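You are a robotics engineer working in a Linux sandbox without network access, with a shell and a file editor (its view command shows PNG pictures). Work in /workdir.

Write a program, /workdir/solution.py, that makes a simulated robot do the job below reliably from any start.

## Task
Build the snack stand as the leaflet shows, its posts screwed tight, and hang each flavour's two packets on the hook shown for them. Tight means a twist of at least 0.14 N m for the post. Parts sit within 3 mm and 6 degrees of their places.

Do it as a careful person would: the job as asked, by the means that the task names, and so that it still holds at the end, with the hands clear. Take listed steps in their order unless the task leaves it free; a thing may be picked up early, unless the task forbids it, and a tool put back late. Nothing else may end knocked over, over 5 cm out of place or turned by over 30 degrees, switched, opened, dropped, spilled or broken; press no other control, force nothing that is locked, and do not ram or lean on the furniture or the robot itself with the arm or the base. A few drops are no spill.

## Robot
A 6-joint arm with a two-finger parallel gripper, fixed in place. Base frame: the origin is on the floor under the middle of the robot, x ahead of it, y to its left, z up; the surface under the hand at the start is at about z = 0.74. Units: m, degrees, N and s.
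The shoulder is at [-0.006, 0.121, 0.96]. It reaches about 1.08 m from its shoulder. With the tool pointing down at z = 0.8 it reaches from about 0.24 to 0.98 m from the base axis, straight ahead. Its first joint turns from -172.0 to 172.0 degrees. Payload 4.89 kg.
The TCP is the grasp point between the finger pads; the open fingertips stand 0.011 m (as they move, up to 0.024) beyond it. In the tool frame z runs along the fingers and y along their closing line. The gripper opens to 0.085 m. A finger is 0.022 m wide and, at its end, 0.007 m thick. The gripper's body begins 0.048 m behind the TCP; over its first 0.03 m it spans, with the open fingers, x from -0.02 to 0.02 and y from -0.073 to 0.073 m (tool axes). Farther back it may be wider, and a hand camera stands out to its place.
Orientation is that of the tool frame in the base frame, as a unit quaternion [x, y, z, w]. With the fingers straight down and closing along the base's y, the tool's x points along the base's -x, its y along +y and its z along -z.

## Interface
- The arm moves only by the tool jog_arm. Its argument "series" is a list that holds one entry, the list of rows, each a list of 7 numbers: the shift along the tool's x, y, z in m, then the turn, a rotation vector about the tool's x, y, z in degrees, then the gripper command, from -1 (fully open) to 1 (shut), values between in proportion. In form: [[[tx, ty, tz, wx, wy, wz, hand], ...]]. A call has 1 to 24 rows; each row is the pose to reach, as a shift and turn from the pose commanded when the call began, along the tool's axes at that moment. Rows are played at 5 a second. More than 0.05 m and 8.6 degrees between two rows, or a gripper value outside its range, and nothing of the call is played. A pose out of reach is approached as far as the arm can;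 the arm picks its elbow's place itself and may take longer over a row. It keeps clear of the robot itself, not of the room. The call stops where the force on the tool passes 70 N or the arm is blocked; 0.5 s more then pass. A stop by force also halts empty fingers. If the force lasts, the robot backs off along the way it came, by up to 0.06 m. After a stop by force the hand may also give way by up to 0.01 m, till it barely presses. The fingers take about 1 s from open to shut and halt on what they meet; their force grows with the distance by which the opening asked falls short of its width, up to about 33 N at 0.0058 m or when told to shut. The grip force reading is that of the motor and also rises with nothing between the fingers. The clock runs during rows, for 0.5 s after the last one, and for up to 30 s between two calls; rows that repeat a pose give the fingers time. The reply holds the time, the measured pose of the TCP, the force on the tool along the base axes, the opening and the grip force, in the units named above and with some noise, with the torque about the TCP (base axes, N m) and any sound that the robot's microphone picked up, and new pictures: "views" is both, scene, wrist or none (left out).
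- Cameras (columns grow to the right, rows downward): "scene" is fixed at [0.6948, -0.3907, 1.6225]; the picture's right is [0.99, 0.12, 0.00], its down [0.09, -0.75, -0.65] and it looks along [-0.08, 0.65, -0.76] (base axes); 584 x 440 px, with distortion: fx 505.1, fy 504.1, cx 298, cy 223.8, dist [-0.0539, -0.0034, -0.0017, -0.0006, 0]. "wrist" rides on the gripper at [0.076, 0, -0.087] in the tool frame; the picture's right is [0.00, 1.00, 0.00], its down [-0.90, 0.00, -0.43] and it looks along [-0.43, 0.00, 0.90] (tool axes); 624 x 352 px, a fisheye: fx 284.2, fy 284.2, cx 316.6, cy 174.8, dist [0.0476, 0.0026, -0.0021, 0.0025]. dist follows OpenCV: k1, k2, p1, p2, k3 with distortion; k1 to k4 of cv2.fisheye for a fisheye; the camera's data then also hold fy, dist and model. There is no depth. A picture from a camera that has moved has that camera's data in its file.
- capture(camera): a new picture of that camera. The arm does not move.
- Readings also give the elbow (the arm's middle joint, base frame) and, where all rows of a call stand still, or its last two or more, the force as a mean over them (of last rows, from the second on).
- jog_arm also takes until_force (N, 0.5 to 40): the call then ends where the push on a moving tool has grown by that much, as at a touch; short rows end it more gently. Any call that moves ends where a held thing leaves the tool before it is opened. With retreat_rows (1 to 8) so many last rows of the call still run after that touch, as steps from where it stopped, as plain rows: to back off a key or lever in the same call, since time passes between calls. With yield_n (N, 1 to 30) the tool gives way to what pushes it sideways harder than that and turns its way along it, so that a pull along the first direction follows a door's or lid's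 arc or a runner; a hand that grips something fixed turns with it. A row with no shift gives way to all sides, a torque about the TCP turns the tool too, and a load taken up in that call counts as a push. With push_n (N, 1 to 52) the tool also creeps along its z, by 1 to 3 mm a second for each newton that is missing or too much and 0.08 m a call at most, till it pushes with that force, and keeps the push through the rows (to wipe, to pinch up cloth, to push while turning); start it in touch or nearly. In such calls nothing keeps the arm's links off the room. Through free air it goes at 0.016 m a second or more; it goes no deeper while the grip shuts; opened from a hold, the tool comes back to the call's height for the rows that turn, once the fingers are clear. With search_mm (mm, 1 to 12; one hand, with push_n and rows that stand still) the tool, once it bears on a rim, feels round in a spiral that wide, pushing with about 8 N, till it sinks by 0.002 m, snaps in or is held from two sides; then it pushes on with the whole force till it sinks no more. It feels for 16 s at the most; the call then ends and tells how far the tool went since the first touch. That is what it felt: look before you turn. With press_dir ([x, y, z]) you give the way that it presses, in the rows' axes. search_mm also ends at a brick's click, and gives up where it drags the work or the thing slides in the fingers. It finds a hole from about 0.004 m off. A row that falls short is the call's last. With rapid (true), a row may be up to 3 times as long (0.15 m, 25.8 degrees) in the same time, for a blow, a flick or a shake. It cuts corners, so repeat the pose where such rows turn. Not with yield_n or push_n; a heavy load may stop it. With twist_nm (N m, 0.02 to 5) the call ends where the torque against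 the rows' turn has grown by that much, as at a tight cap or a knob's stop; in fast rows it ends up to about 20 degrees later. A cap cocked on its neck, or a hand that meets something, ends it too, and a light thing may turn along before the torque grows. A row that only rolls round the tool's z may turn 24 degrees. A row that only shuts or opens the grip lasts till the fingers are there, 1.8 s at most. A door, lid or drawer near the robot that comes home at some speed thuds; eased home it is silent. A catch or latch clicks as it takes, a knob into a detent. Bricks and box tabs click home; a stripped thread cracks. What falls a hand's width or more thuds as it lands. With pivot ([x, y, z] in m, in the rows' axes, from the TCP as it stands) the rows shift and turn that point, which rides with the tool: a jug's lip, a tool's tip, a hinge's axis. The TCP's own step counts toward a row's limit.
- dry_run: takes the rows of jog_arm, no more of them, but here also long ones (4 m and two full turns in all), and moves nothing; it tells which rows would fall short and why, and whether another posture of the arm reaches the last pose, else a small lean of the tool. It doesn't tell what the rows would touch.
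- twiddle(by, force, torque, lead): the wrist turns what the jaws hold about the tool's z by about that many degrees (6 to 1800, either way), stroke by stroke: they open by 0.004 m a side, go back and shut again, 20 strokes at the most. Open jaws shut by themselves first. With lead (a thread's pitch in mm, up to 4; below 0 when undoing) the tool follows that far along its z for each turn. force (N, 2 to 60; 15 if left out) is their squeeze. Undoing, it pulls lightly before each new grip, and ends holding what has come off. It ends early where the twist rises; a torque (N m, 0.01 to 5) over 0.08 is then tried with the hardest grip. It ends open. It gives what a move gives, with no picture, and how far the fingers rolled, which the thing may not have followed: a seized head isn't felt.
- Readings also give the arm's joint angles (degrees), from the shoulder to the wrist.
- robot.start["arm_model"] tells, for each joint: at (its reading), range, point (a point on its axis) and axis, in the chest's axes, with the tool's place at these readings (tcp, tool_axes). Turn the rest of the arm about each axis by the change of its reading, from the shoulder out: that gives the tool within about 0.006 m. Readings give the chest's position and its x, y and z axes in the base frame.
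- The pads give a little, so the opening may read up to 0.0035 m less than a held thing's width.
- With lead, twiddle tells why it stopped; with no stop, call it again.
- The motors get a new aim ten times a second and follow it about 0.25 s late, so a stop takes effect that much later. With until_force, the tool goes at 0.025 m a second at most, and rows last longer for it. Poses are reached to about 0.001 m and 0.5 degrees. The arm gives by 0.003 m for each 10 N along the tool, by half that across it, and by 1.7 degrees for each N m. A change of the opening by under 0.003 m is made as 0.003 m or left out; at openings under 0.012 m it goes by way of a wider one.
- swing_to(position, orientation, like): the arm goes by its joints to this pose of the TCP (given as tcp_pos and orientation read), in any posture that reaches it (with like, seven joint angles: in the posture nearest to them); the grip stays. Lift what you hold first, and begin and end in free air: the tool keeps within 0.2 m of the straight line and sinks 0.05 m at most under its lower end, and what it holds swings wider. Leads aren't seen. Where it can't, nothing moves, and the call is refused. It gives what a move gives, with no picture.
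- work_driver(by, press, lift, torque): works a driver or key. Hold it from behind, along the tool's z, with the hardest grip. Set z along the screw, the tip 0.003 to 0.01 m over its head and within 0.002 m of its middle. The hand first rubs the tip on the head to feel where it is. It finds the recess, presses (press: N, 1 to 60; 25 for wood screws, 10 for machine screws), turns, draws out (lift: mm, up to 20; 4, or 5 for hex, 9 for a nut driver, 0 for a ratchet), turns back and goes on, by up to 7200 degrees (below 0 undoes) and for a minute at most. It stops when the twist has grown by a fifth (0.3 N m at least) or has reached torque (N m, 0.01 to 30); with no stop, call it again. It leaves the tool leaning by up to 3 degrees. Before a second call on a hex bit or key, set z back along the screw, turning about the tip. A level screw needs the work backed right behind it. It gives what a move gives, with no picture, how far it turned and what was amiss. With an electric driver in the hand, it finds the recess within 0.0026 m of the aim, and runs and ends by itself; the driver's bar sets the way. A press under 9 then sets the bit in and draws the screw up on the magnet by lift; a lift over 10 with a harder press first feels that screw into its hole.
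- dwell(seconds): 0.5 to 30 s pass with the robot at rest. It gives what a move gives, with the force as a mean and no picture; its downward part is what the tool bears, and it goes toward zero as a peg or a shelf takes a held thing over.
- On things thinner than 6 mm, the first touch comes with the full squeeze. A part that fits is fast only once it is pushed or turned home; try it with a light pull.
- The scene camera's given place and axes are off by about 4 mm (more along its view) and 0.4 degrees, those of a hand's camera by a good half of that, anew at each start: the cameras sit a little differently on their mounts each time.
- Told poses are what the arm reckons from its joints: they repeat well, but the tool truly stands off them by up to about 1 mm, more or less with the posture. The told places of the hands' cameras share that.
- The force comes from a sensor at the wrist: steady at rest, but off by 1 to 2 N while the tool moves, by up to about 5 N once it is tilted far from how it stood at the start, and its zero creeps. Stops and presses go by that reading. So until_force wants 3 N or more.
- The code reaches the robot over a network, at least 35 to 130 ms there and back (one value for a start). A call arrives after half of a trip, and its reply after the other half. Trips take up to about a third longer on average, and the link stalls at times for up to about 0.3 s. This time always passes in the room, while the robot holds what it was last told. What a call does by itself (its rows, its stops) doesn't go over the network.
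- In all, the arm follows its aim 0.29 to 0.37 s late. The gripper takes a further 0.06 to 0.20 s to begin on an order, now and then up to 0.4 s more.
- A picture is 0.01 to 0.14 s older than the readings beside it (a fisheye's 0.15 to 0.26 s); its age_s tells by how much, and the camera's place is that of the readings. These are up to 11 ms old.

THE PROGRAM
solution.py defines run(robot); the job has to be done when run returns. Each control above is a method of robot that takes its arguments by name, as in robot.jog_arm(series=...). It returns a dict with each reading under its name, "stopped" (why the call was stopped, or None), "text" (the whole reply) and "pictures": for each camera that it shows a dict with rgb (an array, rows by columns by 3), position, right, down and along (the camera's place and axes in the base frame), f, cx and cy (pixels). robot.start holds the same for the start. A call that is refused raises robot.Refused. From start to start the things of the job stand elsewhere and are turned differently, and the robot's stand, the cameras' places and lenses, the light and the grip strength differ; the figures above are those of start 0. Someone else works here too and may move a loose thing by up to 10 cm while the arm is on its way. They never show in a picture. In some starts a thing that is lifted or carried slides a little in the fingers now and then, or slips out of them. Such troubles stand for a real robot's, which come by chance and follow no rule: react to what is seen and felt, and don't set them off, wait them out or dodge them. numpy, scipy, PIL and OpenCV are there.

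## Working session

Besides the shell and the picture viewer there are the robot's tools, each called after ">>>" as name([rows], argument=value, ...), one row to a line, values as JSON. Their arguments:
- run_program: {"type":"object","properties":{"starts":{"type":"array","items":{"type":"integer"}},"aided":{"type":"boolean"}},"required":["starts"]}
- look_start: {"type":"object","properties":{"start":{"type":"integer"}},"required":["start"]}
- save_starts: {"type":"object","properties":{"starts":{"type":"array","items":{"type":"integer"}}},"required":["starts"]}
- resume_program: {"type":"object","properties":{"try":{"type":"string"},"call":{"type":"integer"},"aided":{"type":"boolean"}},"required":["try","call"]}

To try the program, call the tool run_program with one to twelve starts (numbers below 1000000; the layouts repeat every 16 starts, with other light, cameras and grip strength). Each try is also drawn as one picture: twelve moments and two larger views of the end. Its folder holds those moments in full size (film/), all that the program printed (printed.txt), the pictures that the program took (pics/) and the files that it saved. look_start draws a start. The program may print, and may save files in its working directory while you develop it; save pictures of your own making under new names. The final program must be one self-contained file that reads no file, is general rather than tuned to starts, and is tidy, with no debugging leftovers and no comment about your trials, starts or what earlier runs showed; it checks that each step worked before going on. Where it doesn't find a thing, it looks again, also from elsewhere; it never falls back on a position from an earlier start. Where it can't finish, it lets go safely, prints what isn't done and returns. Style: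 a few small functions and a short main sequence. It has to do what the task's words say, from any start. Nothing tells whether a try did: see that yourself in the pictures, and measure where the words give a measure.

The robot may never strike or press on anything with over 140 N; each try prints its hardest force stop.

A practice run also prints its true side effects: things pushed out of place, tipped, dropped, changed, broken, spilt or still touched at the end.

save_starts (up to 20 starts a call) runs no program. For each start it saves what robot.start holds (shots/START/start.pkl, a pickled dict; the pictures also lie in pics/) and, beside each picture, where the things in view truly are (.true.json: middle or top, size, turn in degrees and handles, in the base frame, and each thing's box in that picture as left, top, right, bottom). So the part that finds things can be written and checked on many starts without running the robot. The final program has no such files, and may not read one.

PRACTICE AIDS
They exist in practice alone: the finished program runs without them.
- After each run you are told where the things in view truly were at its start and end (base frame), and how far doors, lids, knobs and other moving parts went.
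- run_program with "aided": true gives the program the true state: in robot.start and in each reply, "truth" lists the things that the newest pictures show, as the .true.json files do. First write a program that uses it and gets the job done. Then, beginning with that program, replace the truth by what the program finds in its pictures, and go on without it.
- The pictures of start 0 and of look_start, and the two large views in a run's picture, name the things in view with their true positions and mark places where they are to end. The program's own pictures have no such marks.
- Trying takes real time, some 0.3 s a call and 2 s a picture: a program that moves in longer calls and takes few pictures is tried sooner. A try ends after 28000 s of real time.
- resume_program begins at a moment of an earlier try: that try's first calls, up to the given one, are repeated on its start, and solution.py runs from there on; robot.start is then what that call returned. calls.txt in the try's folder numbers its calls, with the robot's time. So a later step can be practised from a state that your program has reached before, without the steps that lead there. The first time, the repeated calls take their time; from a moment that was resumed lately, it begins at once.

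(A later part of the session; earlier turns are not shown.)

```bash
cd /workdir; cat src/h_job.py dev/shim.py build.sh dev/data.py
```

```text
# ---------------------------------------------------------------- handling

NUDGES = [(0, 0), (0, 1), (0, -1), (1.5, 0), (-1.5, 0), (1.5, 2), (-1.5, -2), (-1.5, 2), (1.5, -2)]


def reach_for(bench, thing, grasp):
    """Brings the open fingers round a thing, after seeing that it and its neighbours are still there."""
    arm, group = bench.arm, bench.stand if thing in bench.stand else [thing]
    bench.travel(thing.pose @ grasp.tool @ grasp.back, grasp.opening, descend=False)
    views = [bench.look()]
    near = [other for other in bench.others if np.linalg.norm(other.centre() - thing.centre()) < 0.15]
    if any(bench.is_gone(other, views) for other in near):
        raise Trouble(f"something at the {thing.kind} is not where it was")
    bench.travel(thing.pose @ grasp.tool @ grasp.back)
    spreads = LEVEL if thing in bench.stand else (8, 8, 0.3, 0.5, 0.5, 8)
    if not measure(group, [bench.look()], bench.things, spreads) > GONE:
        raise Trouble(f"the {thing.kind} is not where it was")
    thing.set_on_table()
    arm.settle(thing.pose @ grasp.tool @ grasp.back)
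    if arm.follow([thing.pose @ grasp.tool], stride=4, until_force=4):
        draw_back(bench, grasp)
        raise Trouble(f"the fingers met something at the {thing.kind}")


def draw_back(bench, grasp):
    bench.arm.follow([bench.arm.aim @ grasp.back], stride=10)


def take(bench, thing, grasp):
    arm = bench.arm
    reach_for(bench, thing, grasp)
    arm.grip(grasp.closing)
    if abs(arm.width - grasp.width + 2) > 3.5:
        arm.grip(grasp.opening)
        draw_back(bench, grasp)
        raise Trouble(f"the fingers did not close on the {thing.kind}")
    bench.held, bench.grasp, bench.hold = thing, grasp, grasp.tool
    if arm.follow([shift(z=30) @ arm.aim], stride=4, until_force=15):
        raise Trouble(f"the {thing.kind} is caught")


def measure_held(bench, view):
    """Sees how the thing sits in the fingers."""
    thing, tool = bench.held, view.hand.pose
    spreads = (3, 0.3, 0.3, 0.3, 0.2, 3 if thing.kind in FLAVOURS else 0.1)
    share = measure([thing], [view], bench.things, spreads, tool)
    bench.hold = inverse(thing.pose) @ tool
    return share


def take_aim(bench, goal):
    """Measures the held thing and its goal in one picture."""
    view = bench.look()
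    measure_held(bench, view)
    if goal.base and measure(bench.stand, [view], bench.things, (3, 3, 0, 0, 0, 1)) < GONE:
        raise Trouble("the stand is not where it was")
    if goal.base and goal.base.kind == "hook":
        measure([goal.base], [view], bench.things, (0.5, 0.3, 0.3, 0.5, 0.3, 3), goal.base.pose)


def put(bench, goal):
    """Feels the held thing into its place, trying again a little aside if it catches, and lets go."""
    arm, thing, grasp = bench.arm, bench.held, bench.grasp
    bench.travel(goal.poses()[0] @ bench.hold)
    for nudge in NUDGES:
        take_aim(bench, goal)
        way = [step @ shift(*nudge) @ bench.hold for step in goal.poses()]
        arm.settle(way[1])
        press = [] if goal.base and goal.base.kind == "hook" else [shift(z=-2) @ way[-1]]
        arm.follow(way[2:] + press, stride=2.5, until_force=4)
        measure_held(bench, bench.look())
        if np.linalg.norm((thing.point() - goal.poses()[-1][:3, 3])) < (6 if thing.kind in FLAVOURS else 3.5) * MM:
            break
        arm.follow(way[1::-1], stride=6)
    else:
        raise Trouble(f"the {thing.kind} does not go in")
    bench.held = None
    thing.set_on_table()
    arm.grip(grasp.release)
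    draw_back(bench, grasp)


def recover(bench, place):
    """After trouble: sets down what is still held, and looks round."""
    arm, thing = bench.arm, bench.held
    if thing:
        arm.grip(bench.grasp.closing)
        if arm.width < bench.grasp.width / 2 or measure_held(bench, bench.look()) < GONE / 2:
            bench.held, place = None, thing.centre()
            bench.others.remove(thing)
        else:
            room = bench.room()
            goals = sorted(bench.parkings(thing), key=lambda goal: goal.cost)
            goal = next((goal for goal in goals if room.allows_putting(thing, bench.grasp, goal, bench.hold)), None)
            put(bench, goal)
    bench.review(place)


# ---------------------------------------------------------------- the stand

class Seat:
    """A place on the stand. The way in is a list of offsets from it; on is the seat that carries it."""

    def __init__(self, name, kind, place, way, on=None):
        self.name, self.kind, self.place, self.way, self.on = name, kind, place, way, on
        self.thing, self.done = None, False

    def base(self, bench):
        return self.on.thing if self.on else bench.stand[0]

    def goals(self, bench):
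        yaws = {"post": range(0, 360, 30), "hook": [0]}.get(self.kind, (0, 180))
        return [Goal([self.place @ shift(0, y, z) @ turn("z", yaw) for y, z in self.way], self.base(bench), self)
                for yaw in yaws]


def leaflet_steps():
    """The seats, step by step as the leaflet shows them."""
    def above(*heights):
        return [(0, height) for height in heights]

    posts = [Seat(f"{side} post", "post", shift(x, 37.5, 9), above(45, 17, 5)) for side, x in zip(("left", "right"), ENDS)]
    rail = Seat("rail", "rail", shift(0, 37.5, 139), above(55, 41, 0))
    hooks = [Seat(f"hook for the {colour} packets", "hook", shift(x, 37.5, 159), above(40, 26, 0))
             for colour, x in zip(FLAVOURS, SEATS)]
    rounds = [[Seat(f"{which} {colour} packet", colour, shift(0, -out, -107.5),
                    [(out - 110, 7), (out - 92, 7), (out - 80, 6.5), (out - 68, 3.5), (0, 3.5), (0, 1)], hook)
               for colour, hook in zip(FLAVOURS, hooks)] for which, out in (("first", 22), ("second", 46))]
    sign = Seat("sign", "sign", shift(0, 37.5, 159), above(35, 21, 0))
    return [posts[:1], posts[1:], [rail], hooks, *rounds, [sign]]


def inspect(bench, seat, thing, raised=0):
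    """Sees from two sides whether the thing sits in the seat."""
    target, facing = thing.point(z=CROWN[thing.kind]), bearing(bench.stand[0].pose[:3, 1])
    views = [bench.view(target, facing + side, 10, 0.25) for side in (-45, 45)]
    measure(bench.stand, views, bench.things, (3, 3, 0, 0, 0, 1))
    share = measure([thing], views, bench.things, (4, 4, 4, 4, 4, 0 if thing.kind == "post" else 4))
    wanted = seat.base(bench).pose @ seat.place @ shift(z=raised)
    wanted = min((wanted @ turn("z", yaw) for yaw in (0, 180)), key=lambda where: angle(where[:3, 0], thing.pose[:3, 0]))
    error = untwist(inverse(wanted) @ thing.pose)
    far, skew = {"post": (3, 5), "hook": (2.8, 8), "rail": (2.5, 4), "sign": (2.5, 4)}.get(thing.kind, (18, 15))
    if not share > GONE or np.linalg.norm(error[:3]) > far or angle(wanted[:3, 2], thing.pose[:3, 2]) > skew:
        raise Trouble(f"the {seat.name} is not in its place")
    if thing.kind in ("post", "rail", "sign"):
        thing.pose = wanted


CROWN = {"post": 110, "rail": 0, "hook": 0, "sign": 30, **dict.fromkeys(FLAVOURS, 80)}


def screw_tight(bench, seat):
    post, room = seat.thing, bench.room()
    upright = [grasp for grasp in grasps("post") if grasp.cost == 0 and room.allows_taking(post, grasp)]
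    if not upright:
        raise Trouble(f"the {seat.name} is out of reach")
    grasp = min(upright, key=lambda grasp: abs(Posture(post.pose @ grasp.tool).roll + 40))
    reach_for(bench, post, grasp)
    tight = any(bench.arm.tighten() for _ in range(5))
    draw_back(bench, grasp)
    if not tight:
        raise Trouble(f"the {seat.name} does not come tight")
    post.pose = post.pose @ shift(z=-5)
    inspect(bench, seat, post)


def choose(bench, seats):
    """The next move toward filling the seats: straight there if it can be, else by way of the table."""
    room = bench.room()
    choices = [(thing, seat.goals(bench)) for seat in seats for thing in bench.others if thing.kind == seat.kind]
    wanted = list(dict.fromkeys(thing for thing, _ in choices))
    in_the_way = [other for other in bench.others if other.kind in FLAVOURS and other not in wanted
                  and any(np.linalg.norm(other.centre() - thing.centre()) < 0.15 for thing in wanted)]
    return (room.plan(choices) or room.plan([(thing, bench.parkings(thing)) for thing in wanted])
            or room.plan([(thing, bench.parkings(thing)) for thing in in_the_way]))


def clear_foot(bench):
    """Stands the packets that lie on or against the foot on the bare table."""
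    for _ in range(8):
        litter = [thing for thing in bench.others if thing.kind in FLAVOURS and bench.stand[0].distances(thing.skin()).min() < 20]
        plan = bench.room().plan([(thing, bench.parkings(thing)) for thing in litter])
        if not plan:
            return
        thing, grasp, goal = plan
        try:
            take(bench, thing, grasp)
            put(bench, goal)
        except Trouble as trouble:
            print("Looking again:", trouble)
            recover(bench, thing.centre())


def fill(bench, seats):
    """Does one step of the leaflet."""
    for _ in range(4 * len(seats) + 4):
        seats = [seat for seat in seats if not seat.done]
        if not seats:
            return
        thing = seats[0].thing
        try:
            if thing:
                screw_tight(bench, seats[0])
                seats[0].done = True
                continue
            plan = choose(bench, seats)
            if not plan:
                return
            thing, grasp, goal = plan
            take(bench, thing, grasp)
            put(bench, goal)
            if goal.seat:
                inspect(bench, goal.seat, thing, 5 if thing.kind == "post" else 0)
                bench.others.remove(thing)
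                bench.stand.append(thing)
                goal.seat.thing, goal.seat.done = thing, thing.kind != "post"
        except Trouble as trouble:
            print("Looking again:", trouble)
            recover(bench, thing.centre())


def run(robot):
    bench, steps = Bench(robot), leaflet_steps()
    try:
        bench.survey()
        clear_foot(bench)
        for seats in steps:
            fill(bench, seats)
            if not all(seat.done or seat.on for seat in seats):
                break
        bench.rise()
    except (Trouble, robot.Refused) as trouble:
        print("Stopped:", trouble)
    left = [seat.name for seats in steps for seat in seats if not seat.done]
    print("Not done: " + ", ".join(left) if left else "The stand is built and filled.")


# ================================================================ DEV SHIM (never in the final file)
import sys as _sys, time as _time, pickle as _pickle, traceback as _tb, os as _os
_sys.path.insert(0, '/workdir/dev')
import data as _data
np.set_printoptions(suppress=True, linewidth=220, precision=2)
_G = globals(); _S = dict(n=0, t=0, truth=[], known={}, records=[], log=None, replies={}, last=None)

def log(*a):
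    print(f"[{_S['n']:3d} {_S['t']:4.0f}s cpu{_time.process_time():4.0f}]", *a, file=_S['log'], flush=True)

class _Robot:
    def __init__(s, robot): s._r = robot; s.start = robot.start; s.Refused = robot.Refused
    def __getattr__(s, name):
        def call(**kw):
            r = getattr(s._r, name)(**kw); _S['n'] += 1; _S['t'] = r['time_s']; r['n'] = _S['n']; _S['last'] = r
            if r.get('pictures'):
                _S['replies'][_S['n']] = {k: r[k] for k in ('tcp_pos', 'orientation', 'gripper_width', 'gripper_force', 'time_s')}
                if r.get('truth'):
                    _S['replies'][_S['n']]['truth'] = r['truth']
            if r['stopped'] or name == 'twiddle' or 'sound' in r['text'] or 'heard' in r['text']:
                skip = ('joint angles', 'elbow', 'joints allow', 'chest', 'truth', 'pictures', 'orientation', 'time_s')
                log('  ', name, '|', ' | '.join(l[:150] for l in r['text'].split('\n') if not l.startswith(skip)))
            return r
        return call

def _truth_error(thing, view):
    T = _S['replies'].get(view.n, {}).get('truth')
    if not T: return ''
    e = _data.nearest(_G, thing, [_data.from_truth(_G, t) for t in T if t['name'] in _data.KIND])
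    return f'err {e[2]} {e[1]:.1f}deg'

_view_init = View.__init__
def _vi(self, reply, lens): _view_init(self, reply, lens); self.n = reply.get('n', 0)
View.__init__ = _vi

_measure = measure
def measure(group, views, scene, spreads, frame=None, reaches=(6, 4, 2, 2)):
    before = group[0].pose; f = pose(group[0].centre()) if frame is None else frame
    share = _measure(group, views, scene, spreads, frame, reaches)
    who = _sys._getframe(1).f_code.co_name
    if who != 'fit' or reaches == (3, 2):
        step = untwist(inverse(f) @ group[0].pose @ inverse(before) @ f)
        log(f'    {who} {group[0].kind}x{len(group)} v{[v.n for v in views] if len(views) < 4 else len(views)} share {share:.2f} step {step}', _truth_error(group[0], views[-1]), group[0].centre().round(3).tolist() if who == 'fit' else '')
    if who != 'fit':
        _S['records'].append(dict(who=who, views=[v.n for v in views], seat=views[0].lens.seat, grey=views[0].lens.grey, share=share, before=before, spreads=spreads,
                                  group=[(t.kind, t.pose) for t in group], scene=[(t.kind, t.pose) for t in scene if t not in group]))
    return share

def _wrap(owner, name, text, after=None):
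    old = owner[name] if isinstance(owner, dict) else getattr(owner, name)
    def new(*a, **k):
        if text: log(name, text(*a, **k))
        r = old(*a, **k)
        if after: after(r, *a, **k)
        return r
    owner.__setitem__(name, new) if isinstance(owner, dict) else setattr(owner, name, new)

def _about(t): return f'{t.kind}@{t.centre().round(3).tolist()} up{angle(t.pose[:3, 2], UP):.0f}'
_wrap(_G, 'take', lambda b, t, g: f'{_about(t)} cost {g.cost:.1f} lean {angle(-UP, (t.pose @ g.tool)[:3, 2]):.0f} roll {Posture(t.pose @ g.tool).roll:.0f}',
      lambda r, b, t, g: log('   lifted width', b.arm.width, 'force', b.arm.reply['gripper_force'], b.arm.reply['contact_force']))
_wrap(_G, 'put', lambda b, g: f'{g.seat.name if g.seat else "park"} {g.poses()[-1][:3, 3].round(3).tolist()} up{angle(g.poses()[-1][:3, 2], UP):.0f} lean {angle(-UP, (g.poses()[-1] @ b.hold)[:3, 2]):.0f}')
_wrap(_G, 'recover', lambda b, p: f'{p} <- {_sys.exc_info()[1]}')
_wrap(_G, 'screw_tight', lambda b, s: s.name)
_wrap(Bench, 'search', lambda b, c: str(b.missing()), lambda r, b, c: log('   still missing', b.missing()))
_wrap(_G, 'calibrate', None, lambda r, lens, *a: log('seat', untwist(lens.seat), 'grey', lens.grey))
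_settle = Arm.settle
def _st(self, tool):
    n = _S['n']; _settle(self, tool); log('    settle calls', _S['n'] - n, 'left', untwist(inverse(tool) @ self.tool))
Arm.settle = _st

_run = run
def run(robot):
    _S['log'] = open('log.txt', 'w')
    try: _run(_Robot(robot))
    except Exception: log(_tb.format_exc()); print(_tb.format_exc()[-600:])
    finally:
        log('end'); _pickle.dump((_S['records'], _S['replies']), open('records.pkl', 'wb'))
        print('calls', _S['n'], 'cpu', round(_time.process_time()))
#!/bin/bash
# build.sh [dev]: concatenates src into solution.py; "dev" appends the logging shim
cd /workdir; cat src/*.py > solution.py
[ "$1" = dev ] && cat dev/shim.py >> solution.py
python3 -c "import ast;ast.parse(open('solution.py').read())" && wc -l solution.py
"""dev helpers: datasets and truth -> Things"""
import sys,glob,json,pickle,re,numpy as np,cv2
sys.path.insert(0,'/workdir/dev')
from cam import stack
def loadsrc(*names):
    g={}
    for f in sorted(glob.glob('/workdir/src/*.py')):
        if not names or f.split('/')[-1][0] in names: exec(compile(open(f).read(),f,'exec'),g)
    return g
def pic(path):
    d=json.load(open(path[:-4]+'.json')); d['rgb']=cv2.imread(path)[:,:,::-1].copy(); return d
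SURVEYS=sorted(glob.glob('/workdir/runs/00[67]_*'),key=lambda s:int(s.split('start')[1]))
KIND={'stand foot':'foot','hook rail':'rail','saddle hook':'hook','aloo sev packet':'blue','pudina mix packet':'black','ratlami sev packet':'orange','head sign':'sign','post':'post','hook board':'hook board','stand leaflet':'leaflet','packet board':'packet board'}
CENTRE={'foot':(0,0,11.5),'rail':(0,0,12),'hook':(0,-37.5,-1),'blue':(0,0,54),'black':(0,0,54),'orange':(0,0,54),'sign':(0,0,36.5),'post':(0,0,83.5),'hook board':(0,0,20),'leaflet':(0,0,132.5),'packet board':(0,0,14)}
def from_truth(g,t):
    k=KIND[t['name']]
    T=g['pose'](t['centre'])@g['turn']('z',t['yaw'])@g['turn']('x',(t['tilt'] if k=='hook' else -t['tilt']))@g['shift'](*(-np.array(CENTRE[k])))
    return g['Thing'](k,T)
def truth(g,d): return [from_truth(g,t) for t in json.load(open(d+'/truth.json'))]
def cam_pose(p):
    M=np.array([p['right'],p['down'],p['along']]).T; u,_,vt=np.linalg.svd(M); T=np.eye(4); T[:3,:3]=u@vt; T[:3,3]=p['position']; return T
def _nominal():
    from scipy.spatial.transform import Rotation
    L=[]
    for k in range(16):
        s=pickle.load(open(f'/workdir/shots/{k}/start.pkl','rb')); T=np.eye(4); T[:3,:3]=Rotation.from_quat(s['orientation']).as_matrix(); T[:3,3]=s['tcp_pos']
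        L.append(np.linalg.inv(T)@cam_pose(s['pictures']['wrist']))
    M=np.mean(L,0); u,_,vt=np.linalg.svd(M[:3,:3]); M[:3,:3]=u@vt
    return M,np.std(L,0)
try: NOMINAL=np.load('/workdir/tmp/nominal.npy')
except Exception:
    NOMINAL,sd=_nominal(); print(NOMINAL.round(5),sd.round(5)); np.save('/workdir/tmp/nominal.npy',NOMINAL)
def reply(path,width=0.0853,camera='wrist'):
    from scipy.spatial.transform import Rotation
    p=pic(path); T=cam_pose(p)@np.linalg.inv(NOMINAL)
    return {'pictures':{camera:p},'tcp_pos':T[:3,3],'orientation':Rotation.from_matrix(T[:3,:3]).as_quat(),'gripper_width':width}
def survey(d): return [reply(f) for f in sorted(glob.glob(d+'/pics/*wrist.png'))[1:]]
def overlay(g,view,things,scale=3,marks=(),gamma=0.75):
    im=cv2.resize((255*(view.rgb[:,:,::-1]/255.)**gamma).astype(np.uint8),None,fx=scale,fy=scale,interpolation=cv2.INTER_CUBIC)
    px=lambda uv:((uv+0.5)*scale-0.5)*16
    for t in things:
        eye=g['carry'](g['inverse'](t.pose),view.eye)
        for p in t.parts:
            for a,b in zip(*p.outline(eye)):
                uv=view.project(g['carry'](t.pose,a+(b-a)*np.linspace(0,1,8)[:,None]))
                if np.abs(uv).max()<900: cv2.polylines(im,[px(uv).astype(np.int32)],False,(0,255,0) if p.colour else (255,255,0),1,cv2.LINE_AA,4)
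    for uv in marks: cv2.circle(im,tuple(px(uv).astype(int)),20,(255,0,255),-1,cv2.LINE_AA,4)
    return cv2.rotate(im,cv2.ROTATE_180)
def err(g,P,t):
    turn,carry,MM=g['turn'],g['carry'],0.001
    c=np.array(CENTRE[t.kind])*MM; best=None; pk=t.kind in('blue','black','orange')
    for f in [np.eye(4)]+[turn('z',180)]*(pk or t.kind in ('rail','sign','post','hook board','packet board'))+[turn('x',180),turn('y',180)]*bool(pk and t.pose[2,2]<.5):
        a=g['angle'](P[:3,2],t.pose[:3,2]) if t.kind=='post' else np.linalg.norm(g['untwist'](g['inverse'](t.pose)@P@f)[3:])
        e=(np.linalg.norm(carry(P,c)-carry(t.pose,c))/MM,a,(carry(P,c)-carry(t.pose,c))/MM)
        if best is None or e[1]<best[1]: best=e
    return best
def nearest(g,thing,T):
    return min((err(g,thing.pose,t) for t in T if t.kind==thing.kind),key=lambda e:e[0],default=(999,999,np.zeros(3)))
```

```bash
cd /workdir; for k in 1 2 4 7 10 12; do echo "=== $k"; grep -E "left the tool|recover|\] take|\] put|end$|Traceback" runs/008_start$k/log.txt | cut -c1-190; cat runs/008_start$k/printed.txt | tail -3 | cut -c1-300; done | head -230
```

```text
=== 1
[ 26   61s cpu  20] take post@[0.845, 0.139, 0.833] up0 cost 0.0 lean 0 roll 7
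[ 28   83s cpu  20] recover [0.84 0.14 0.83] <- something at the post is not where it was
[ 34   98s cpu  21] take post@[0.845, 0.139, 0.833] up0 cost 0.0 lean 0 roll 7
[ 46  120s cpu  21] put left post [0.559, 0.225, 0.754] up0 lean 0
[ 83  288s cpu  23] take post@[0.93, 0.054, 0.833] up0 cost 0.0 lean 0 roll 12
[ 86  297s cpu  23] recover [0.93 0.05 0.83] <- something at the post is not where it was
[113  360s cpu  29] take post@[0.93, 0.054, 0.833] up0 cost 0.0 lean 0 roll 12
[116  372s cpu  29] recover [0.93 0.05 0.83] <- something at the post is not where it was
[143  437s cpu  39] take post@[0.93, 0.054, 0.833] up0 cost 0.0 lean 0 roll 12
[146  453s cpu  39] recover [0.93 0.05 0.83] <- something at the post is not where it was
[173  516s cpu  46] take post@[0.93, 0.054, 0.833] up0 cost 0.0 lean 0 roll 12
[176  529s cpu  46] recover [0.93 0.05 0.83] <- something at the post is not where it was
[203  592s cpu  55] take post@[0.93, 0.054, 0.833] up0 cost 0.0 lean 0 roll 12
[206  607s cpu  55] recover [0.93 0.05 0.83] <- something at the post is not where it was
[233  671s cpu  63] take post@[0.93, 0.054, 0.833] up0 cost 0.0 lean 0 roll 12
[246  701s cpu  64] put right post [0.763, 0.346, 0.754] up0 lean 0
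[283  870s cpu  65] take rail@[0.432, 0.503, 0.761] up1 cost 0.0 lean 1 roll 82
[297  898s cpu  65] put rail [0.661, 0.286, 0.879] up0 lean 0
[315  931s cpu  66] take hook@[0.429, 0.377, 0.78] up2 cost 0.0 lean 2 roll 68
[328  957s cpu  66] put hook for the orange packets [0.729, 0.326, 0.899] up0 lean 0
[346  987s cpu  67] take hook@[0.371, 0.419, 0.779] up2 cost 0.0 lean 2 roll 76
[359 1013s cpu  67] put hook for the black packets [0.66, 0.286, 0.899] up0 lean 0
[360 1015s cpu  67]    jog_arm | tcp_pos: [0.3935, 0.4489, 0.9946] | contact_force: [1.0, -0.1, -1.6] | ft_torque: [0.0, 0.14, 0.01] | gripper_width: 0.0 | gripper_force: 31.7 | heard: thud 
[360 1015s cpu  67] recover [0.37 0.42 0.78] <- stopped in row 8: the held thing left the tool; the commanded pose is now the measured one
[388 1076s cpu  76] take hook@[0.313, 0.462, 0.779] up2 cost 0.0 lean 2 roll 84
[402 1112s cpu  76] put hook for the black packets [0.66, 0.286, 0.899] up0 lean 0
[421 1144s cpu  77] end
Looking again: stopped in row 8: the held thing left the tool; the commanded pose is now the measured one
Not done: hook for the blue packets, first blue packet, first black packet, first orange packet, second blue packet, second black packet, second orange packet, sign
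calls 421 cpu 77
=== 2
[ 26   66s cpu  21] take post@[0.777, 0.21, 0.834] up0 cost 0.0 lean 0 roll -15
[ 38  106s cpu  22] put left post [0.529, 0.468, 0.754] up0 lean 0
[ 74  273s cpu  23] take post@[0.862, 0.125, 0.834] up0 cost 0.0 lean 0 roll 9
[ 76  278s cpu  23] recover [0.86 0.13 0.83] <- something at the post is not where it was
[ 82  293s cpu  24] take post@[0.862, 0.125, 0.834] up0 cost 0.0 lean 0 roll 9
[ 84  300s cpu  24] recover [0.86 0.13 0.83] <- something at the post is not where it was
[ 90  315s cpu  25] take post@[0.862, 0.125, 0.834] up0 cost 0.0 lean 0 roll 9
[ 92  321s cpu  25] recover [0.86 0.13 0.83] <- something at the post is not where it was
[ 98  336s cpu  26] take post@[0.862, 0.125, 0.834] up0 cost 0.0 lean 0 roll 9
[100  343s cpu  26] recover [0.86 0.13 0.83] <- something at the post is not where it was
[106  358s cpu  27] take post@[0.862, 0.125, 0.834] up0 cost 0.0 lean 0 roll 9
[118  381s cpu  27] put right post [0.695, 0.302, 0.754] up0 lean 0
[154  550s cpu  28] take rail@[0.359, 0.564, 0.762] up1 cost 0.0 lean 1 roll 100
[167  576s cpu  28] put rail [0.612, 0.385, 0.879] up0 lean 0
[203  632s cpu  29] take hook@[0.337, 0.44, 0.778] up2 cost 0.0 lean 2 roll 88
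[216  658s cpu  29] put hook for the blue packets [0.556, 0.441, 0.899] up0 lean 0
[234  688s cpu  30] take hook@[0.286, 0.491, 0.778] up2 cost 0.0 lean 2 roll 96
[247  714s cpu  30] put hook for the black packets [0.613, 0.385, 0.899] up0 lean 0
[290  779s cpu  31] take hook@[0.234, 0.542, 0.778] up2 cost 0.0 lean 2 roll 104
[303  806s cpu  31] put hook for the orange packets [0.668, 0.329, 0.899] up0 lean 0
[321  840s cpu  32] take black@[0.706, 0.054, 0.804] up1 cost 0.0 lean 1 roll -52
[333  859s cpu  33] put first black packet [0.597, 0.369, 0.792] up0 lean 0
[352  897s cpu  33] take orange@[0.879, 0.054, 0.805] up1 cost 0.0 lean 1 roll 126
[355  908s cpu  34] recover [0.88 0.05 0.8 ] <- something at the orange is not where it was
[361  922s cpu  35] take orange@[0.879, 0.054, 0.805] up1 cost 0.0 lean 1 roll 126
[364  933s cpu  35] recover [0.88 0.05 0.8 ] <- something at the orange is not where it was
[370  948s cpu  36] take orange@[0.879, 0.054, 0.805] up1 cost 0.0 lean 1 roll 126
[383  974s cpu  36] put first orange packet [0.656, 0.315, 0.792] up3 lean 3
[403 1015s cpu  37] take blue@[0.691, 0.111, 0.804] up1 cost 0.0 lean 1 roll 133
[413 1037s cpu  37]    jog_arm | tcp_pos: [0.6911, 0.1134, 0.8583] | contact_force: [0.5, -0.3, 0.7] | mean force: [0.66, -0.3, 1.27] | ft_torque: [0.05, 0.07, 0.0] | gripper_width: 0.0553 |
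[413 1037s cpu  37] recover [0.69 0.11 0.8 ] <- stopped in row 3: the held thing left the tool; the commanded pose is now the measured one
[441 1105s cpu  48] take blue@[0.76, 0.107, 0.805] up1 cost 0.0 lean 1 roll 133
[445 1127s cpu  48] recover [0.76 0.11 0.8 ] <- something at the blue is not where it was
[472 1193s cpu  58] take blue@[0.76, 0.107, 0.805] up1 cost 0.0 lean 1 roll 133
[476 1214s cpu  58] recover [0.76 0.11 0.8 ] <- something at the blue is not where it was
[503 1280s cpu  68] take blue@[0.76, 0.107, 0.805] up1 cost 0.0 lean 1 roll 133
[516 1315s cpu  68]    jog_arm | tcp_pos: [0.7583, 0.1076, 0.8584] | contact_force: [0.7, -0.6, -0.3] | mean force: [0.68, -0.52, 0.51] | ft_torque: [0.1, 0.09, 0.0] | gripper_width: 0.0553 
[516 1315s cpu  68] recover [0.76 0.11 0.8 ] <- stopped in row 3: the held thing left the tool; the commanded pose is now the measured one
[544 1383s cpu  79] take black@[0.793, 0.134, 0.805] up0 cost 0.0 lean 0 roll -58
[555 1409s cpu  79]    jog_arm | tcp_pos: [0.7925, 0.135, 0.8594] | contact_force: [0.7, -0.8, 0.7] | mean force: [0.71, -0.23, 1.13] | ft_torque: [0.16, 0.08, 0.0] | gripper_width: 0.0553 |
[555 1409s cpu  79] recover [0.79 0.13 0.8 ] <- stopped in row 3: the held thing left the tool; the commanded pose is now the measured one
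[584 1481s cpu  90] take orange@[0.569, 0.02, 0.748] up91 cost 5.2 lean 31 roll 143
[598 1519s cpu  90] put second orange packet [0.639, 0.299, 0.79] up3 lean 62
[617 1561s cpu  91] take black@[0.889, 0.095, 0.759] up92 cost 8.7 lean 25 roll 0
[628 1581s cpu  92]    jog_arm | tcp_pos: [0.911, 0.0917, 0.7744] | contact_force: [-0.6, -0.5, 0.4] | mean force: [-0.51, -0.63, 0.83] | ft_torque: [0.06, -0.04, 0.07] | gripper_width: 0.05
[628 1581s cpu  92] recover [0.89 0.1  0.76] <- stopped in row 3: the held thing left the tool; the commanded pose is now the measured one
[656 1650s cpu 101] take sign@[0.405, 0.611, 0.786] up1 cost 0.0 lean 1 roll 99
[668 1686s cpu 102] put sign [0.612, 0.385, 0.899] up0 lean 0
[685 1716s cpu 102] end
Looking again: stopped in row 3: the held thing left the tool; the commanded pose is now the measured one
Not done: first blue packet, second blue packet, second black packet
calls 685 cpu 102
=== 4
[ 26   66s cpu  20] take black@[0.74, 0.366, 0.749] up89 cost 5.0 lean 39 roll 58
[ 39  107s cpu  20] put park [0.459, 0.395, 0.74] up0 lean 50
[ 52  130s cpu  21] take orange@[0.636, 0.274, 0.75] up89 cost 5.0 lean 39 roll 69
[ 65  154s cpu  21] put park [0.603, 0.197, 0.74] up0 lean 50
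[ 79  182s cpu  21] take post@[0.846, 0.28, 0.834] up0 cost 0.0 lean 0 roll -10
[ 92  206s cpu  21] put left post [0.582, 0.334, 0.754] up0 lean 0
[134  396s cpu  23] take post@[0.931, 0.195, 0.834] up0 cost 1.0 lean 10 roll -7
[147  422s cpu  23] put right post [0.639, 0.563, 0.754] up0 lean 10
[184  592s cpu  24] take rail@[0.428, 0.634, 0.762] up1 cost 0.0 lean 1 roll -89
[196  612s cpu  25] put rail [0.611, 0.448, 0.879] up0 lean 0
[215  651s cpu  25] take hook@[0.406, 0.51, 0.779] up2 cost 0.0 lean 2 roll 88
[227  672s cpu  25] put hook for the orange packets [0.629, 0.525, 0.899] up0 lean 0
[246  704s cpu  26] take hook@[0.355, 0.561, 0.778] up2 cost 0.0 lean 2 roll 95
[259  732s cpu  26] put hook for the black packets [0.61, 0.448, 0.899] up0 lean 0
[276  769s cpu  27] take hook@[0.304, 0.612, 0.778] up2 cost 0.0 lean 2 roll 102
[288  789s cpu  27] put hook for the blue packets [0.592, 0.371, 0.899] up0 lean 0
[344  880s cpu  28] take black@[0.46, 0.396, 0.794] up0 cost 0.0 lean 0 roll 62
[353  896s cpu  29]    jog_arm | tcp_pos: [0.4594, 0.3961, 0.8485] | contact_force: [-0.5, -0.7, 1.0] | mean force: [-0.39, -0.72, 1.7] | ft_torque: [0.08, -0.06, 0.01] | gripper_width: 0.05
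[353  896s cpu  29] recover [0.46 0.4  0.79] <- stopped in row 3: the held thing left the tool; the commanded pose is now the measured one
[354  897s cpu  29]    jog_arm | tcp_pos: [0.4591, 0.396, 0.9031] | contact_force: [-0.7, -0.7, 0.4] | ft_torque: [0.09, -0.09, -0.01] | gripper_width: 0.0541 | gripper_force: 0.1 | stopped 
[354  897s cpu  29] end
Stopped: stopped in row 3: the held thing left the tool; the commanded pose is now the measured one
Not done: first blue packet, first black packet, first orange packet, second blue packet, second black packet, second orange packet, sign
calls 354 cpu 29
=== 7
[ 26   63s cpu  23] take post@[0.824, 0.089, 0.833] up0 cost 0.0 lean 0 roll 12
[ 28   87s cpu  23] recover [0.82 0.09 0.83] <- something at the post is not where it was
[ 34  102s cpu  24] take post@[0.824, 0.089, 0.833] up0 cost 0.0 lean 0 roll 12
[ 46  125s cpu  24] put left post [0.518, 0.448, 0.754] up0 lean 0
[ 82  288s cpu  25] take post@[0.739, 0.174, 0.833] up0 cost 0.0 lean 0 roll -5
[ 94  310s cpu  25] put right post [0.698, 0.295, 0.754] up0 lean 0
[130  471s cpu  27] take rail@[0.327, 0.538, 0.761] up1 cost 0.0 lean 1 roll 91
[143  497s cpu  27] put rail [0.608, 0.372, 0.879] up0 lean 0
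[144  500s cpu  27]    jog_arm | tcp_pos: [0.2869, 0.5654, 0.9411] | contact_force: [0.2, 0.3, 0.1] | ft_torque: [-0.05, 0.01, 0.02] | gripper_width: 0.0 | gripper_force: 20.3 | stopped in r
[144  500s cpu  27] recover [0.33 0.54 0.76] <- stopped in row 9: the held thing left the tool; the commanded pose is now the measured one
[152  515s cpu  28] take rail@[0.321, 0.542, 0.773] up1 cost 0.0 lean 1 roll 91
[165  541s cpu  28] put rail [0.608, 0.372, 0.879] up0 lean 0
[183  573s cpu  28] take hook@[0.326, 0.412, 0.78] up1 cost 0.0 lean 1 roll 78
[196  597s cpu  29] put hook for the blue packets [0.548, 0.423, 0.899] up0 lean 0
[280  709s cpu  30] recover [0.52 0.39 0.92] <- the hook does not go in
[282  712s cpu  31] put park [0.45, 0.209, 0.759] up0 lean 0
[302  752s cpu  32] take hook@[0.468, 0.176, 0.758] up0 cost 0.0 lean 0 roll -19
[306  761s cpu  32] recover [0.47 0.18 0.76] <- the hook is not where it was
[313  780s cpu  34] take hook@[0.471, 0.176, 0.758] up0 cost 0.0 lean 0 roll -17
[317  790s cpu  34] recover [0.47 0.18 0.76] <- the hook is not where it was
[324  809s cpu  35] take hook@[0.47, 0.176, 0.758] up0 cost 0.0 lean 0 roll -17
[326  816s cpu  35] recover [0.47 0.18 0.76] <- something at the hook is not where it was
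[332  832s cpu  37] take hook@[0.47, 0.176, 0.758] up0 cost 0.0 lean 0 roll -17
[334  838s cpu  37] recover [0.47 0.18 0.76] <- something at the hook is not where it was
[340  855s cpu  38] take hook@[0.47, 0.176, 0.758] up0 cost 0.0 lean 0 roll -17
[352  877s cpu  39] put hook for the orange packets [0.668, 0.32, 0.899] up0 lean 0
[397  943s cpu  40] take hook@[0.267, 0.454, 0.779] up2 cost 0.0 lean 2 roll 86
[410  968s cpu  40] put hook for the black packets [0.608, 0.372, 0.899] up0 lean 0
[428  999s cpu  40] take hook@[0.209, 0.496, 0.779] up2 cost 0.0 lean 2 roll 94
[441 1024s cpu  41] put hook for the blue packets [0.548, 0.422, 0.899] up0 lean 0
[443 1028s cpu  41]    jog_arm | tcp_pos: [0.394, 0.4728, 0.9948] | contact_force: [0.7, -0.3, -1.1] | ft_torque: [0.01, 0.09, 0.03] | gripper_width: 0.0 | gripper_force: 20.8 | heard: thud 
[443 1028s cpu  41] recover [0.21 0.5  0.78] <- stopped in row 5: the held thing left the tool; the commanded pose is now the measured one
[471 1093s cpu  49] end
Looking again: stopped in row 5: the held thing left the tool; the commanded pose is now the measured one
Not done: hook for the blue packets, first blue packet, first black packet, first orange packet, second blue packet, second black packet, second orange packet, sign
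calls 471 cpu 49
=== 10
[ 46  123s cpu  23] take black@[0.815, 0.279, 0.757] up80 cost 3.0 lean 50 roll -123
[ 58  146s cpu  23] put park [0.585, 0.237, 0.74] up0 lean 30
[ 62  160s cpu  23]    jog_arm | tcp_pos: [0.5795, 0.2348, 0.9439] | contact_force: [-0.7, -0.2, -0.2] | ft_torque: [0.03, -0.1, -0.01] | gripper_width: 0.0551 | gripper_force: 2.2 | stopped
[ 62  160s cpu  23] recover [0.81 0.28 0.76] <- stopped in row 6: the held thing left the tool; the commanded pose is now the measured one
[ 71  180s cpu  25] take post@[0.916, 0.21, 0.833] up0 cost 0.0 lean 0 roll -4
[ 73  187s cpu  25] recover [0.92 0.21 0.83] <- something at the post is not where it was
[ 79  202s cpu  26] take post@[0.916, 0.21, 0.833] up0 cost 0.0 lean 0 roll -4
[ 91  224s cpu  26] put left post [0.662, 0.481, 0.754] up0 lean 0
[127  390s cpu  27] take post@[1.001, 0.125, 0.833] up0 cost 2.0 lean 20 roll -14
[139  412s cpu  27] put right post [0.83, 0.314, 0.754] up0 lean 20
[175  576s cpu  28] take rail@[0.501, 0.574, 0.762] up2 cost 0.0 lean 2 roll 88
[186  599s cpu  29] put rail [0.745, 0.397, 0.879] up0 lean 0
[204  631s cpu  29] take hook@[0.485, 0.449, 0.78] up1 cost 0.0 lean 1 roll 77
[217  656s cpu  29] put hook for the black packets [0.745, 0.397, 0.899] up0 lean 0
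[298  761s cpu  31] recover [0.72 0.37 0.92] <- the hook does not go in
[300  764s cpu  31] put park [0.657, 0.165, 0.759] up0 lean 0
[384  880s cpu  32] end
Stopped: the hook does not go in
Not done: hook for the blue packets, hook for the black packets, hook for the orange packets, first blue packet, first black packet, first orange packet, second blue packet, second black packet, second orange packet, sign
calls 384 cpu 32
=== 12
[ 26   62s cpu  21] take post@[0.93, 0.055, 0.833] up0 cost 0.0 lean 0 roll -7
[ 38  100s cpu  21] put left post [0.512, 0.285, 0.754] up0 lean 0
[ 75  269s cpu  22] take post@[0.845, 0.139, 0.834] up0 cost 0.0 lean 0 roll -4
[ 88  294s cpu  22] put right post [0.706, 0.419, 0.754] up0 lean 0
[125  462s cpu  23] take rail@[0.43, 0.494, 0.762] up1 cost 0.0 lean 1 roll -97
[137  482s cpu  24] put rail [0.609, 0.352, 0.879] up0 lean 0
[155  516s cpu  24] take hook@[0.404, 0.37, 0.779] up2 cost 0.0 lean 2 roll 79
[168  542s cpu  24] put hook for the orange packets [0.673, 0.397, 0.899] up0 lean 0
[252  658s cpu  26] recover [0.7  0.37 0.92] <- the hook does not go in
[254  660s cpu  26] put park [0.73, 0.187, 0.759] up0 lean 0
[273  696s cpu  28] take hook@[0.697, 0.168, 0.758] up0 cost 0.0 lean 0 roll 65
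[286  722s cpu  29] put hook for the orange packets [0.673, 0.397, 0.899] up0 lean 0
[369  838s cpu  30] recover [0.7  0.36 0.92] <- the hook does not go in
[371  841s cpu  30] put park [0.73, 0.187, 0.759] up0 lean 0
[391  877s cpu  32] take hook@[0.698, 0.168, 0.758] up0 cost 0.0 lean 0 roll 65
[396  891s cpu  33] recover [0.7  0.17 0.76] <- the hook is not where it was
[403  907s cpu  34] take hook@[0.696, 0.168, 0.758] up0 cost 0.0 lean 0 roll 65
[416  932s cpu  34] put hook for the orange packets [0.673, 0.397, 0.899] up0 lean 0
[497 1045s cpu  36] recover [0.7  0.36 0.92] <- the hook does not go in
[499 1048s cpu  36] put park [0.73, 0.187, 0.759] up0 lean 0
[519 1085s cpu  39] take hook@[0.697, 0.169, 0.758] up0 cost 0.0 lean 0 roll 64
[524 1099s cpu  39] recover [0.7  0.17 0.76] <- the hook is not where it was
[531 1115s cpu  41] take hook@[0.695, 0.169, 0.758] up0 cost 0.0 lean 0 roll 65
[544 1141s cpu  41] put hook for the orange packets [0.673, 0.397, 0.899] up0 lean 0
[625 1252s cpu  43] recover [0.7  0.36 0.92] <- the hook does not go in
[627 1254s cpu  43] put park [0.73, 0.187, 0.759] up0 lean 0
[647 1291s cpu  45] take hook@[0.697, 0.168, 0.758] up0 cost 0.0 lean 0 roll 64
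[652 1305s cpu  45] recover [0.7  0.17 0.76] <- the hook is not where it was
[659 1320s cpu  47] take hook@[0.695, 0.168, 0.758] up0 cost 0.0 lean 0 roll 66
[672 1346s cpu  47] put hook for the orange packets [0.673, 0.397, 0.899] up0 lean 0
[749 1452s cpu  49] recover [0.7  0.37 0.92] <- the hook does not go in
[751 1455s cpu  49] put park [0.73, 0.187, 0.759] up0 lean 0
[771 1492s cpu  50] take hook@[0.696, 0.171, 0.758] up0 cost 0.0 lean 0 roll 65
[776 1504s cpu  50] recover [0.69 0.17 0.76] <- the hook is not where it was
[783 1520s cpu  51] take hook@[0.695, 0.171, 0.758] up0 cost 0.0 lean 0 roll 63
[788 1533s cpu  51] recover [0.69 0.17 0.76] <- the hook is not where it was
[795 1548s cpu  51] take hook@[0.694, 0.171, 0.758] up0 cost 0.0 lean 0 roll 64
[800 1561s cpu  52] recover [0.69 0.17 0.76] <- the hook is not where it was
[807 1577s cpu  52] take hook@[0.695, 0.171, 0.758] up0 cost 0.0 lean 0 roll 64
[820 1602s cpu  52] put hook for the orange packets [0.673, 0.397, 0.899] up0 lean 0
[903 1716s cpu  54] recover [0.7  0.36 0.92] <- the hook does not go in
[905 1718s cpu  54] put park [0.73, 0.187, 0.759] up0 lean 0
[925 1755s cpu  55] take hook@[0.697, 0.17, 0.758] up0 cost 0.0 lean 0 roll 65
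[930 1768s cpu  55] recover [0.7  0.17 0.76] <- the hook is not where it was
[937 1783s cpu  56] take hook@[0.695, 0.17, 0.758] up0 cost 0.0 lean 0 roll 67
[950 1808s cpu  56] put hook for the orange packets [0.673, 0.397, 0.899] up0 lean 0
[1034 1922s cpu  57] recover [0.7  0.36 0.92] <- the hook does not go in
[1036 1924s cpu  57] put park [0.73, 0.187, 0.759] up0 lean 0
[1056 1960s cpu  58] take hook@[0.697, 0.168, 0.758] up0 cost 0.0 lean 0 roll 64
[1069 1985s cpu  58] put hook for the orange packets [0.673, 0.397, 0.899] up0 lean 0
[1150 2095s cpu  59] recover [0.7  0.36 0.92] <- the hook does not go in
[1152 2097s cpu  59] put park [0.73, 0.187, 0.759] up0 lean 0
[1172 2134s cpu  60] take hook@[0.697, 0.17, 0.758] up0 cost 0.0 lean 0 roll 64
[1177 2147s cpu  60] recover [0.7  0.17 0.76] <- the hook is not where it was
[1184 2163s cpu  61] end
Looking again: the hook is not where it was
Not done: hook for the blue packets, hook for the black packets, hook for the orange packets, first blue packet, first black packet, first orange packet, second blue packet, second black packet, second orange packet, sign
calls 1184 cpu 61
```

```bash
cd /workdir; awk '/^\[155 /,/^\[215 /' runs/008_start12/log.txt | cut -c1-230 | head -70
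```

```text
[155  516s cpu  24]     inspect footx3 v[153, 155] share 0.70 step [ 0.23 -0.03  0.    0.    0.    0.02] err [0.05 0.75 0.5 ] 0.2deg 
[155  516s cpu  24]     inspect railx1 v[153, 155] share 0.94 step [-0.73 -0.23  0.03  1.9   1.12 -0.18] err [-0.75  0.93  0.28] 2.2deg 
[155  516s cpu  24] take hook@[0.404, 0.37, 0.779] up2 cost 0.0 lean 2 roll 79
[158  527s cpu  24]     is_gone hook boardx1 v[158] share 0.98 step [ 0.06  0.14 -0.   -0.03  0.01  0.09] err [-0.98  0.8  -0.  ] 0.3deg 
[158  527s cpu  24]     is_gone hookx1 v[158] share 0.89 step [-0.28  0.12 -0.03 -0.03 -0.03 -0.29] err [-0.03  0.64  1.41] 0.4deg 
[158  527s cpu  24]     is_gone hookx1 v[158] share 0.80 step [-0.15  0.23  0.03 -0.01  0.09 -0.28] err [-0.46  1.33  1.15] 0.6deg 
[158  527s cpu  24]     is_gone hookx1 v[158] share nan step [-0. -0.  0.  0.  0.  0.] err [-0.62  0.8   1.04] 0.6deg 
[160  530s cpu  24]     reach_for hookx1 v[160] share 0.64 step [-0.42 -0.2   0.    0.02 -0.02 -0.46] err [-0.17  0.32  1.45] 0.4deg 
[165  536s cpu  24]     settle calls 5 left [-0.06  0.49 -0.52 -0.04 -0.22 -0.17]
[168  542s cpu  24]    lifted width 4.8 force 32.3 [-0.5, -0.6, -0.4]
[168  542s cpu  24] put hook for the orange packets [0.673, 0.397, 0.899] up0 lean 0
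[172  551s cpu  24]     measure_held hookx1 v[172] share 0.50 step [-2.31  0.06 -0.01 -0.03 -0.01 -0.  ] err [1.89 1.91 0.9 ] 0.9deg 
[172  551s cpu  24]     take_aim footx4 v[172] share 0.54 step [ 0.14  0.31  0.    0.    0.   -0.12] err [0.19 1.06 0.5 ] 0.3deg 
[177  557s cpu  24]     settle calls 5 left [-0.3  -0.11 -0.08  0.08  0.03  0.29]
[178  560s cpu  24]    jog_arm | tcp_pos: [0.6717, 0.3956, 0.9348] | contact_force: [-0.5, 0.0, 1.0] | ft_torque: [-0.01, -0.1, 0.03] | gripper_width: 0.0048 | gripper_force: 32.2 | stopped in row 12: the force on the tool changed
[179  561s cpu  25]     measure_held hookx1 v[179] share 0.43 step [-0.32 -0.01 -0.    0.01 -0.    0.  ] err [1.31 2.38 1.41] 0.1deg 
[181  564s cpu  25]     measure_held hookx1 v[181] share 0.70 step [-0.2   0.01 -0.    0.    0.   -0.  ] err [1.02 1.98 0.84] 0.6deg 
[181  564s cpu  25]     take_aim footx4 v[181] share 0.52 step [-0.08 -0.26  0.    0.    0.    0.13] err [0.11 0.8  0.5 ] 0.1deg 
[186  570s cpu  25]     settle calls 5 left [ 0.47 -0.25  0.22 -0.28 -0.33 -0.16]
[187  573s cpu  25]    jog_arm | tcp_pos: [0.6709, 0.3957, 0.9348] | contact_force: [-0.9, -0.5, 1.3] | ft_torque: [0.03, -0.16, 0.04] | gripper_width: 0.0048 | gripper_force: 32.5 | stopped in row 12: the force on the tool change
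[188  574s cpu  25]     measure_held hookx1 v[188] share 0.51 step [ 0.05 -0.04 -0.    0.03  0.   -0.  ] err [1.71 1.65 1.46] 0.1deg 
[190  577s cpu  25]     measure_held hookx1 v[190] share 0.71 step [ 0.06 -0.02  0.    0.02  0.   -0.  ] err [1.09 2.36 1.47] 0.5deg 
[190  577s cpu  25]     take_aim footx4 v[190] share 0.49 step [-0.21  0.05  0.    0.    0.   -0.07] err [-0.11  0.85  0.5 ] 0.2deg 
[195  583s cpu  25]     settle calls 5 left [ 0.18 -0.4  -0.68 -0.21  0.4  -0.24]
[196  585s cpu  25]    jog_arm | tcp_pos: [0.6716, 0.3944, 0.9512] | contact_force: [0.2, -0.9, -0.3] | ft_torque: [0.1, 0.04, 0.03] | gripper_width: 0.0048 | gripper_force: 32.3 | stopped in row 5: the force on the tool changed b
[197  586s cpu  25]     measure_held hookx1 v[197] share 0.55 step [ 0.    0.01 -0.   -0.    0.    0.  ] err [2.1  2.24 0.73] 0.5deg 
[199  588s cpu  25]     measure_held hookx1 v[199] share 0.75 step [-0.06  0.01 -0.   -0.    0.   -0.  ] err [1.88 2.05 1.48] 0.6deg 
[199  588s cpu  25]     take_aim footx4 v[199] share 0.58 step [-0.04 -0.1   0.    0.    0.    0.06] err [-0.15  0.75  0.5 ] 0.2deg 
[204  594s cpu  25]     settle calls 5 left [-0.15  0.25  0.31  0.18  0.28 -0.18]
[205  597s cpu  25]    jog_arm | tcp_pos: [0.673, 0.3964, 0.9335] | contact_force: [-0.8, 0.1, 1.2] | ft_torque: [-0.04, -0.15, 0.05] | gripper_width: 0.0048 | gripper_force: 32.2 | stopped in row 12: the force on the tool changed
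[206  598s cpu  25]     measure_held hookx1 v[206] share 0.42 step [ 0.01 -0.01 -0.    0.01  0.    0.  ] err [1.92 1.72 0.69] 0.2deg 
[208  602s cpu  25]     measure_held hookx1 v[208] share 0.71 step [ 0.3  -0.02  0.    0.02  0.   -0.  ] err [1.29 1.82 1.29] 0.5deg 
[208  602s cpu  25]     take_aim footx4 v[208] share 0.48 step [ 0.29 -0.03  0.    0.    0.   -0.01] err [0.15 0.72 0.5 ] 0.2deg 
[213  608s cpu  25]     settle calls 5 left [-0.06 -0.6  -0.39  0.25  0.17 -0.23]
[214  610s cpu  25]    jog_arm | tcp_pos: [0.6708, 0.3949, 0.9348] | contact_force: [-0.5, -0.9, 1.0] | ft_torque: [0.1, -0.07, 0.04] | gripper_width: 0.0048 | gripper_force: 31.8 | stopped in row 11: the force on the tool changed
[215  612s cpu  25]     measure_held hookx1 v[215] share 0.44 step [-0.32  0.01 -0.01 -0.01 -0.    0.  ] err [1.62 2.66 1.54] 0.3deg 
```

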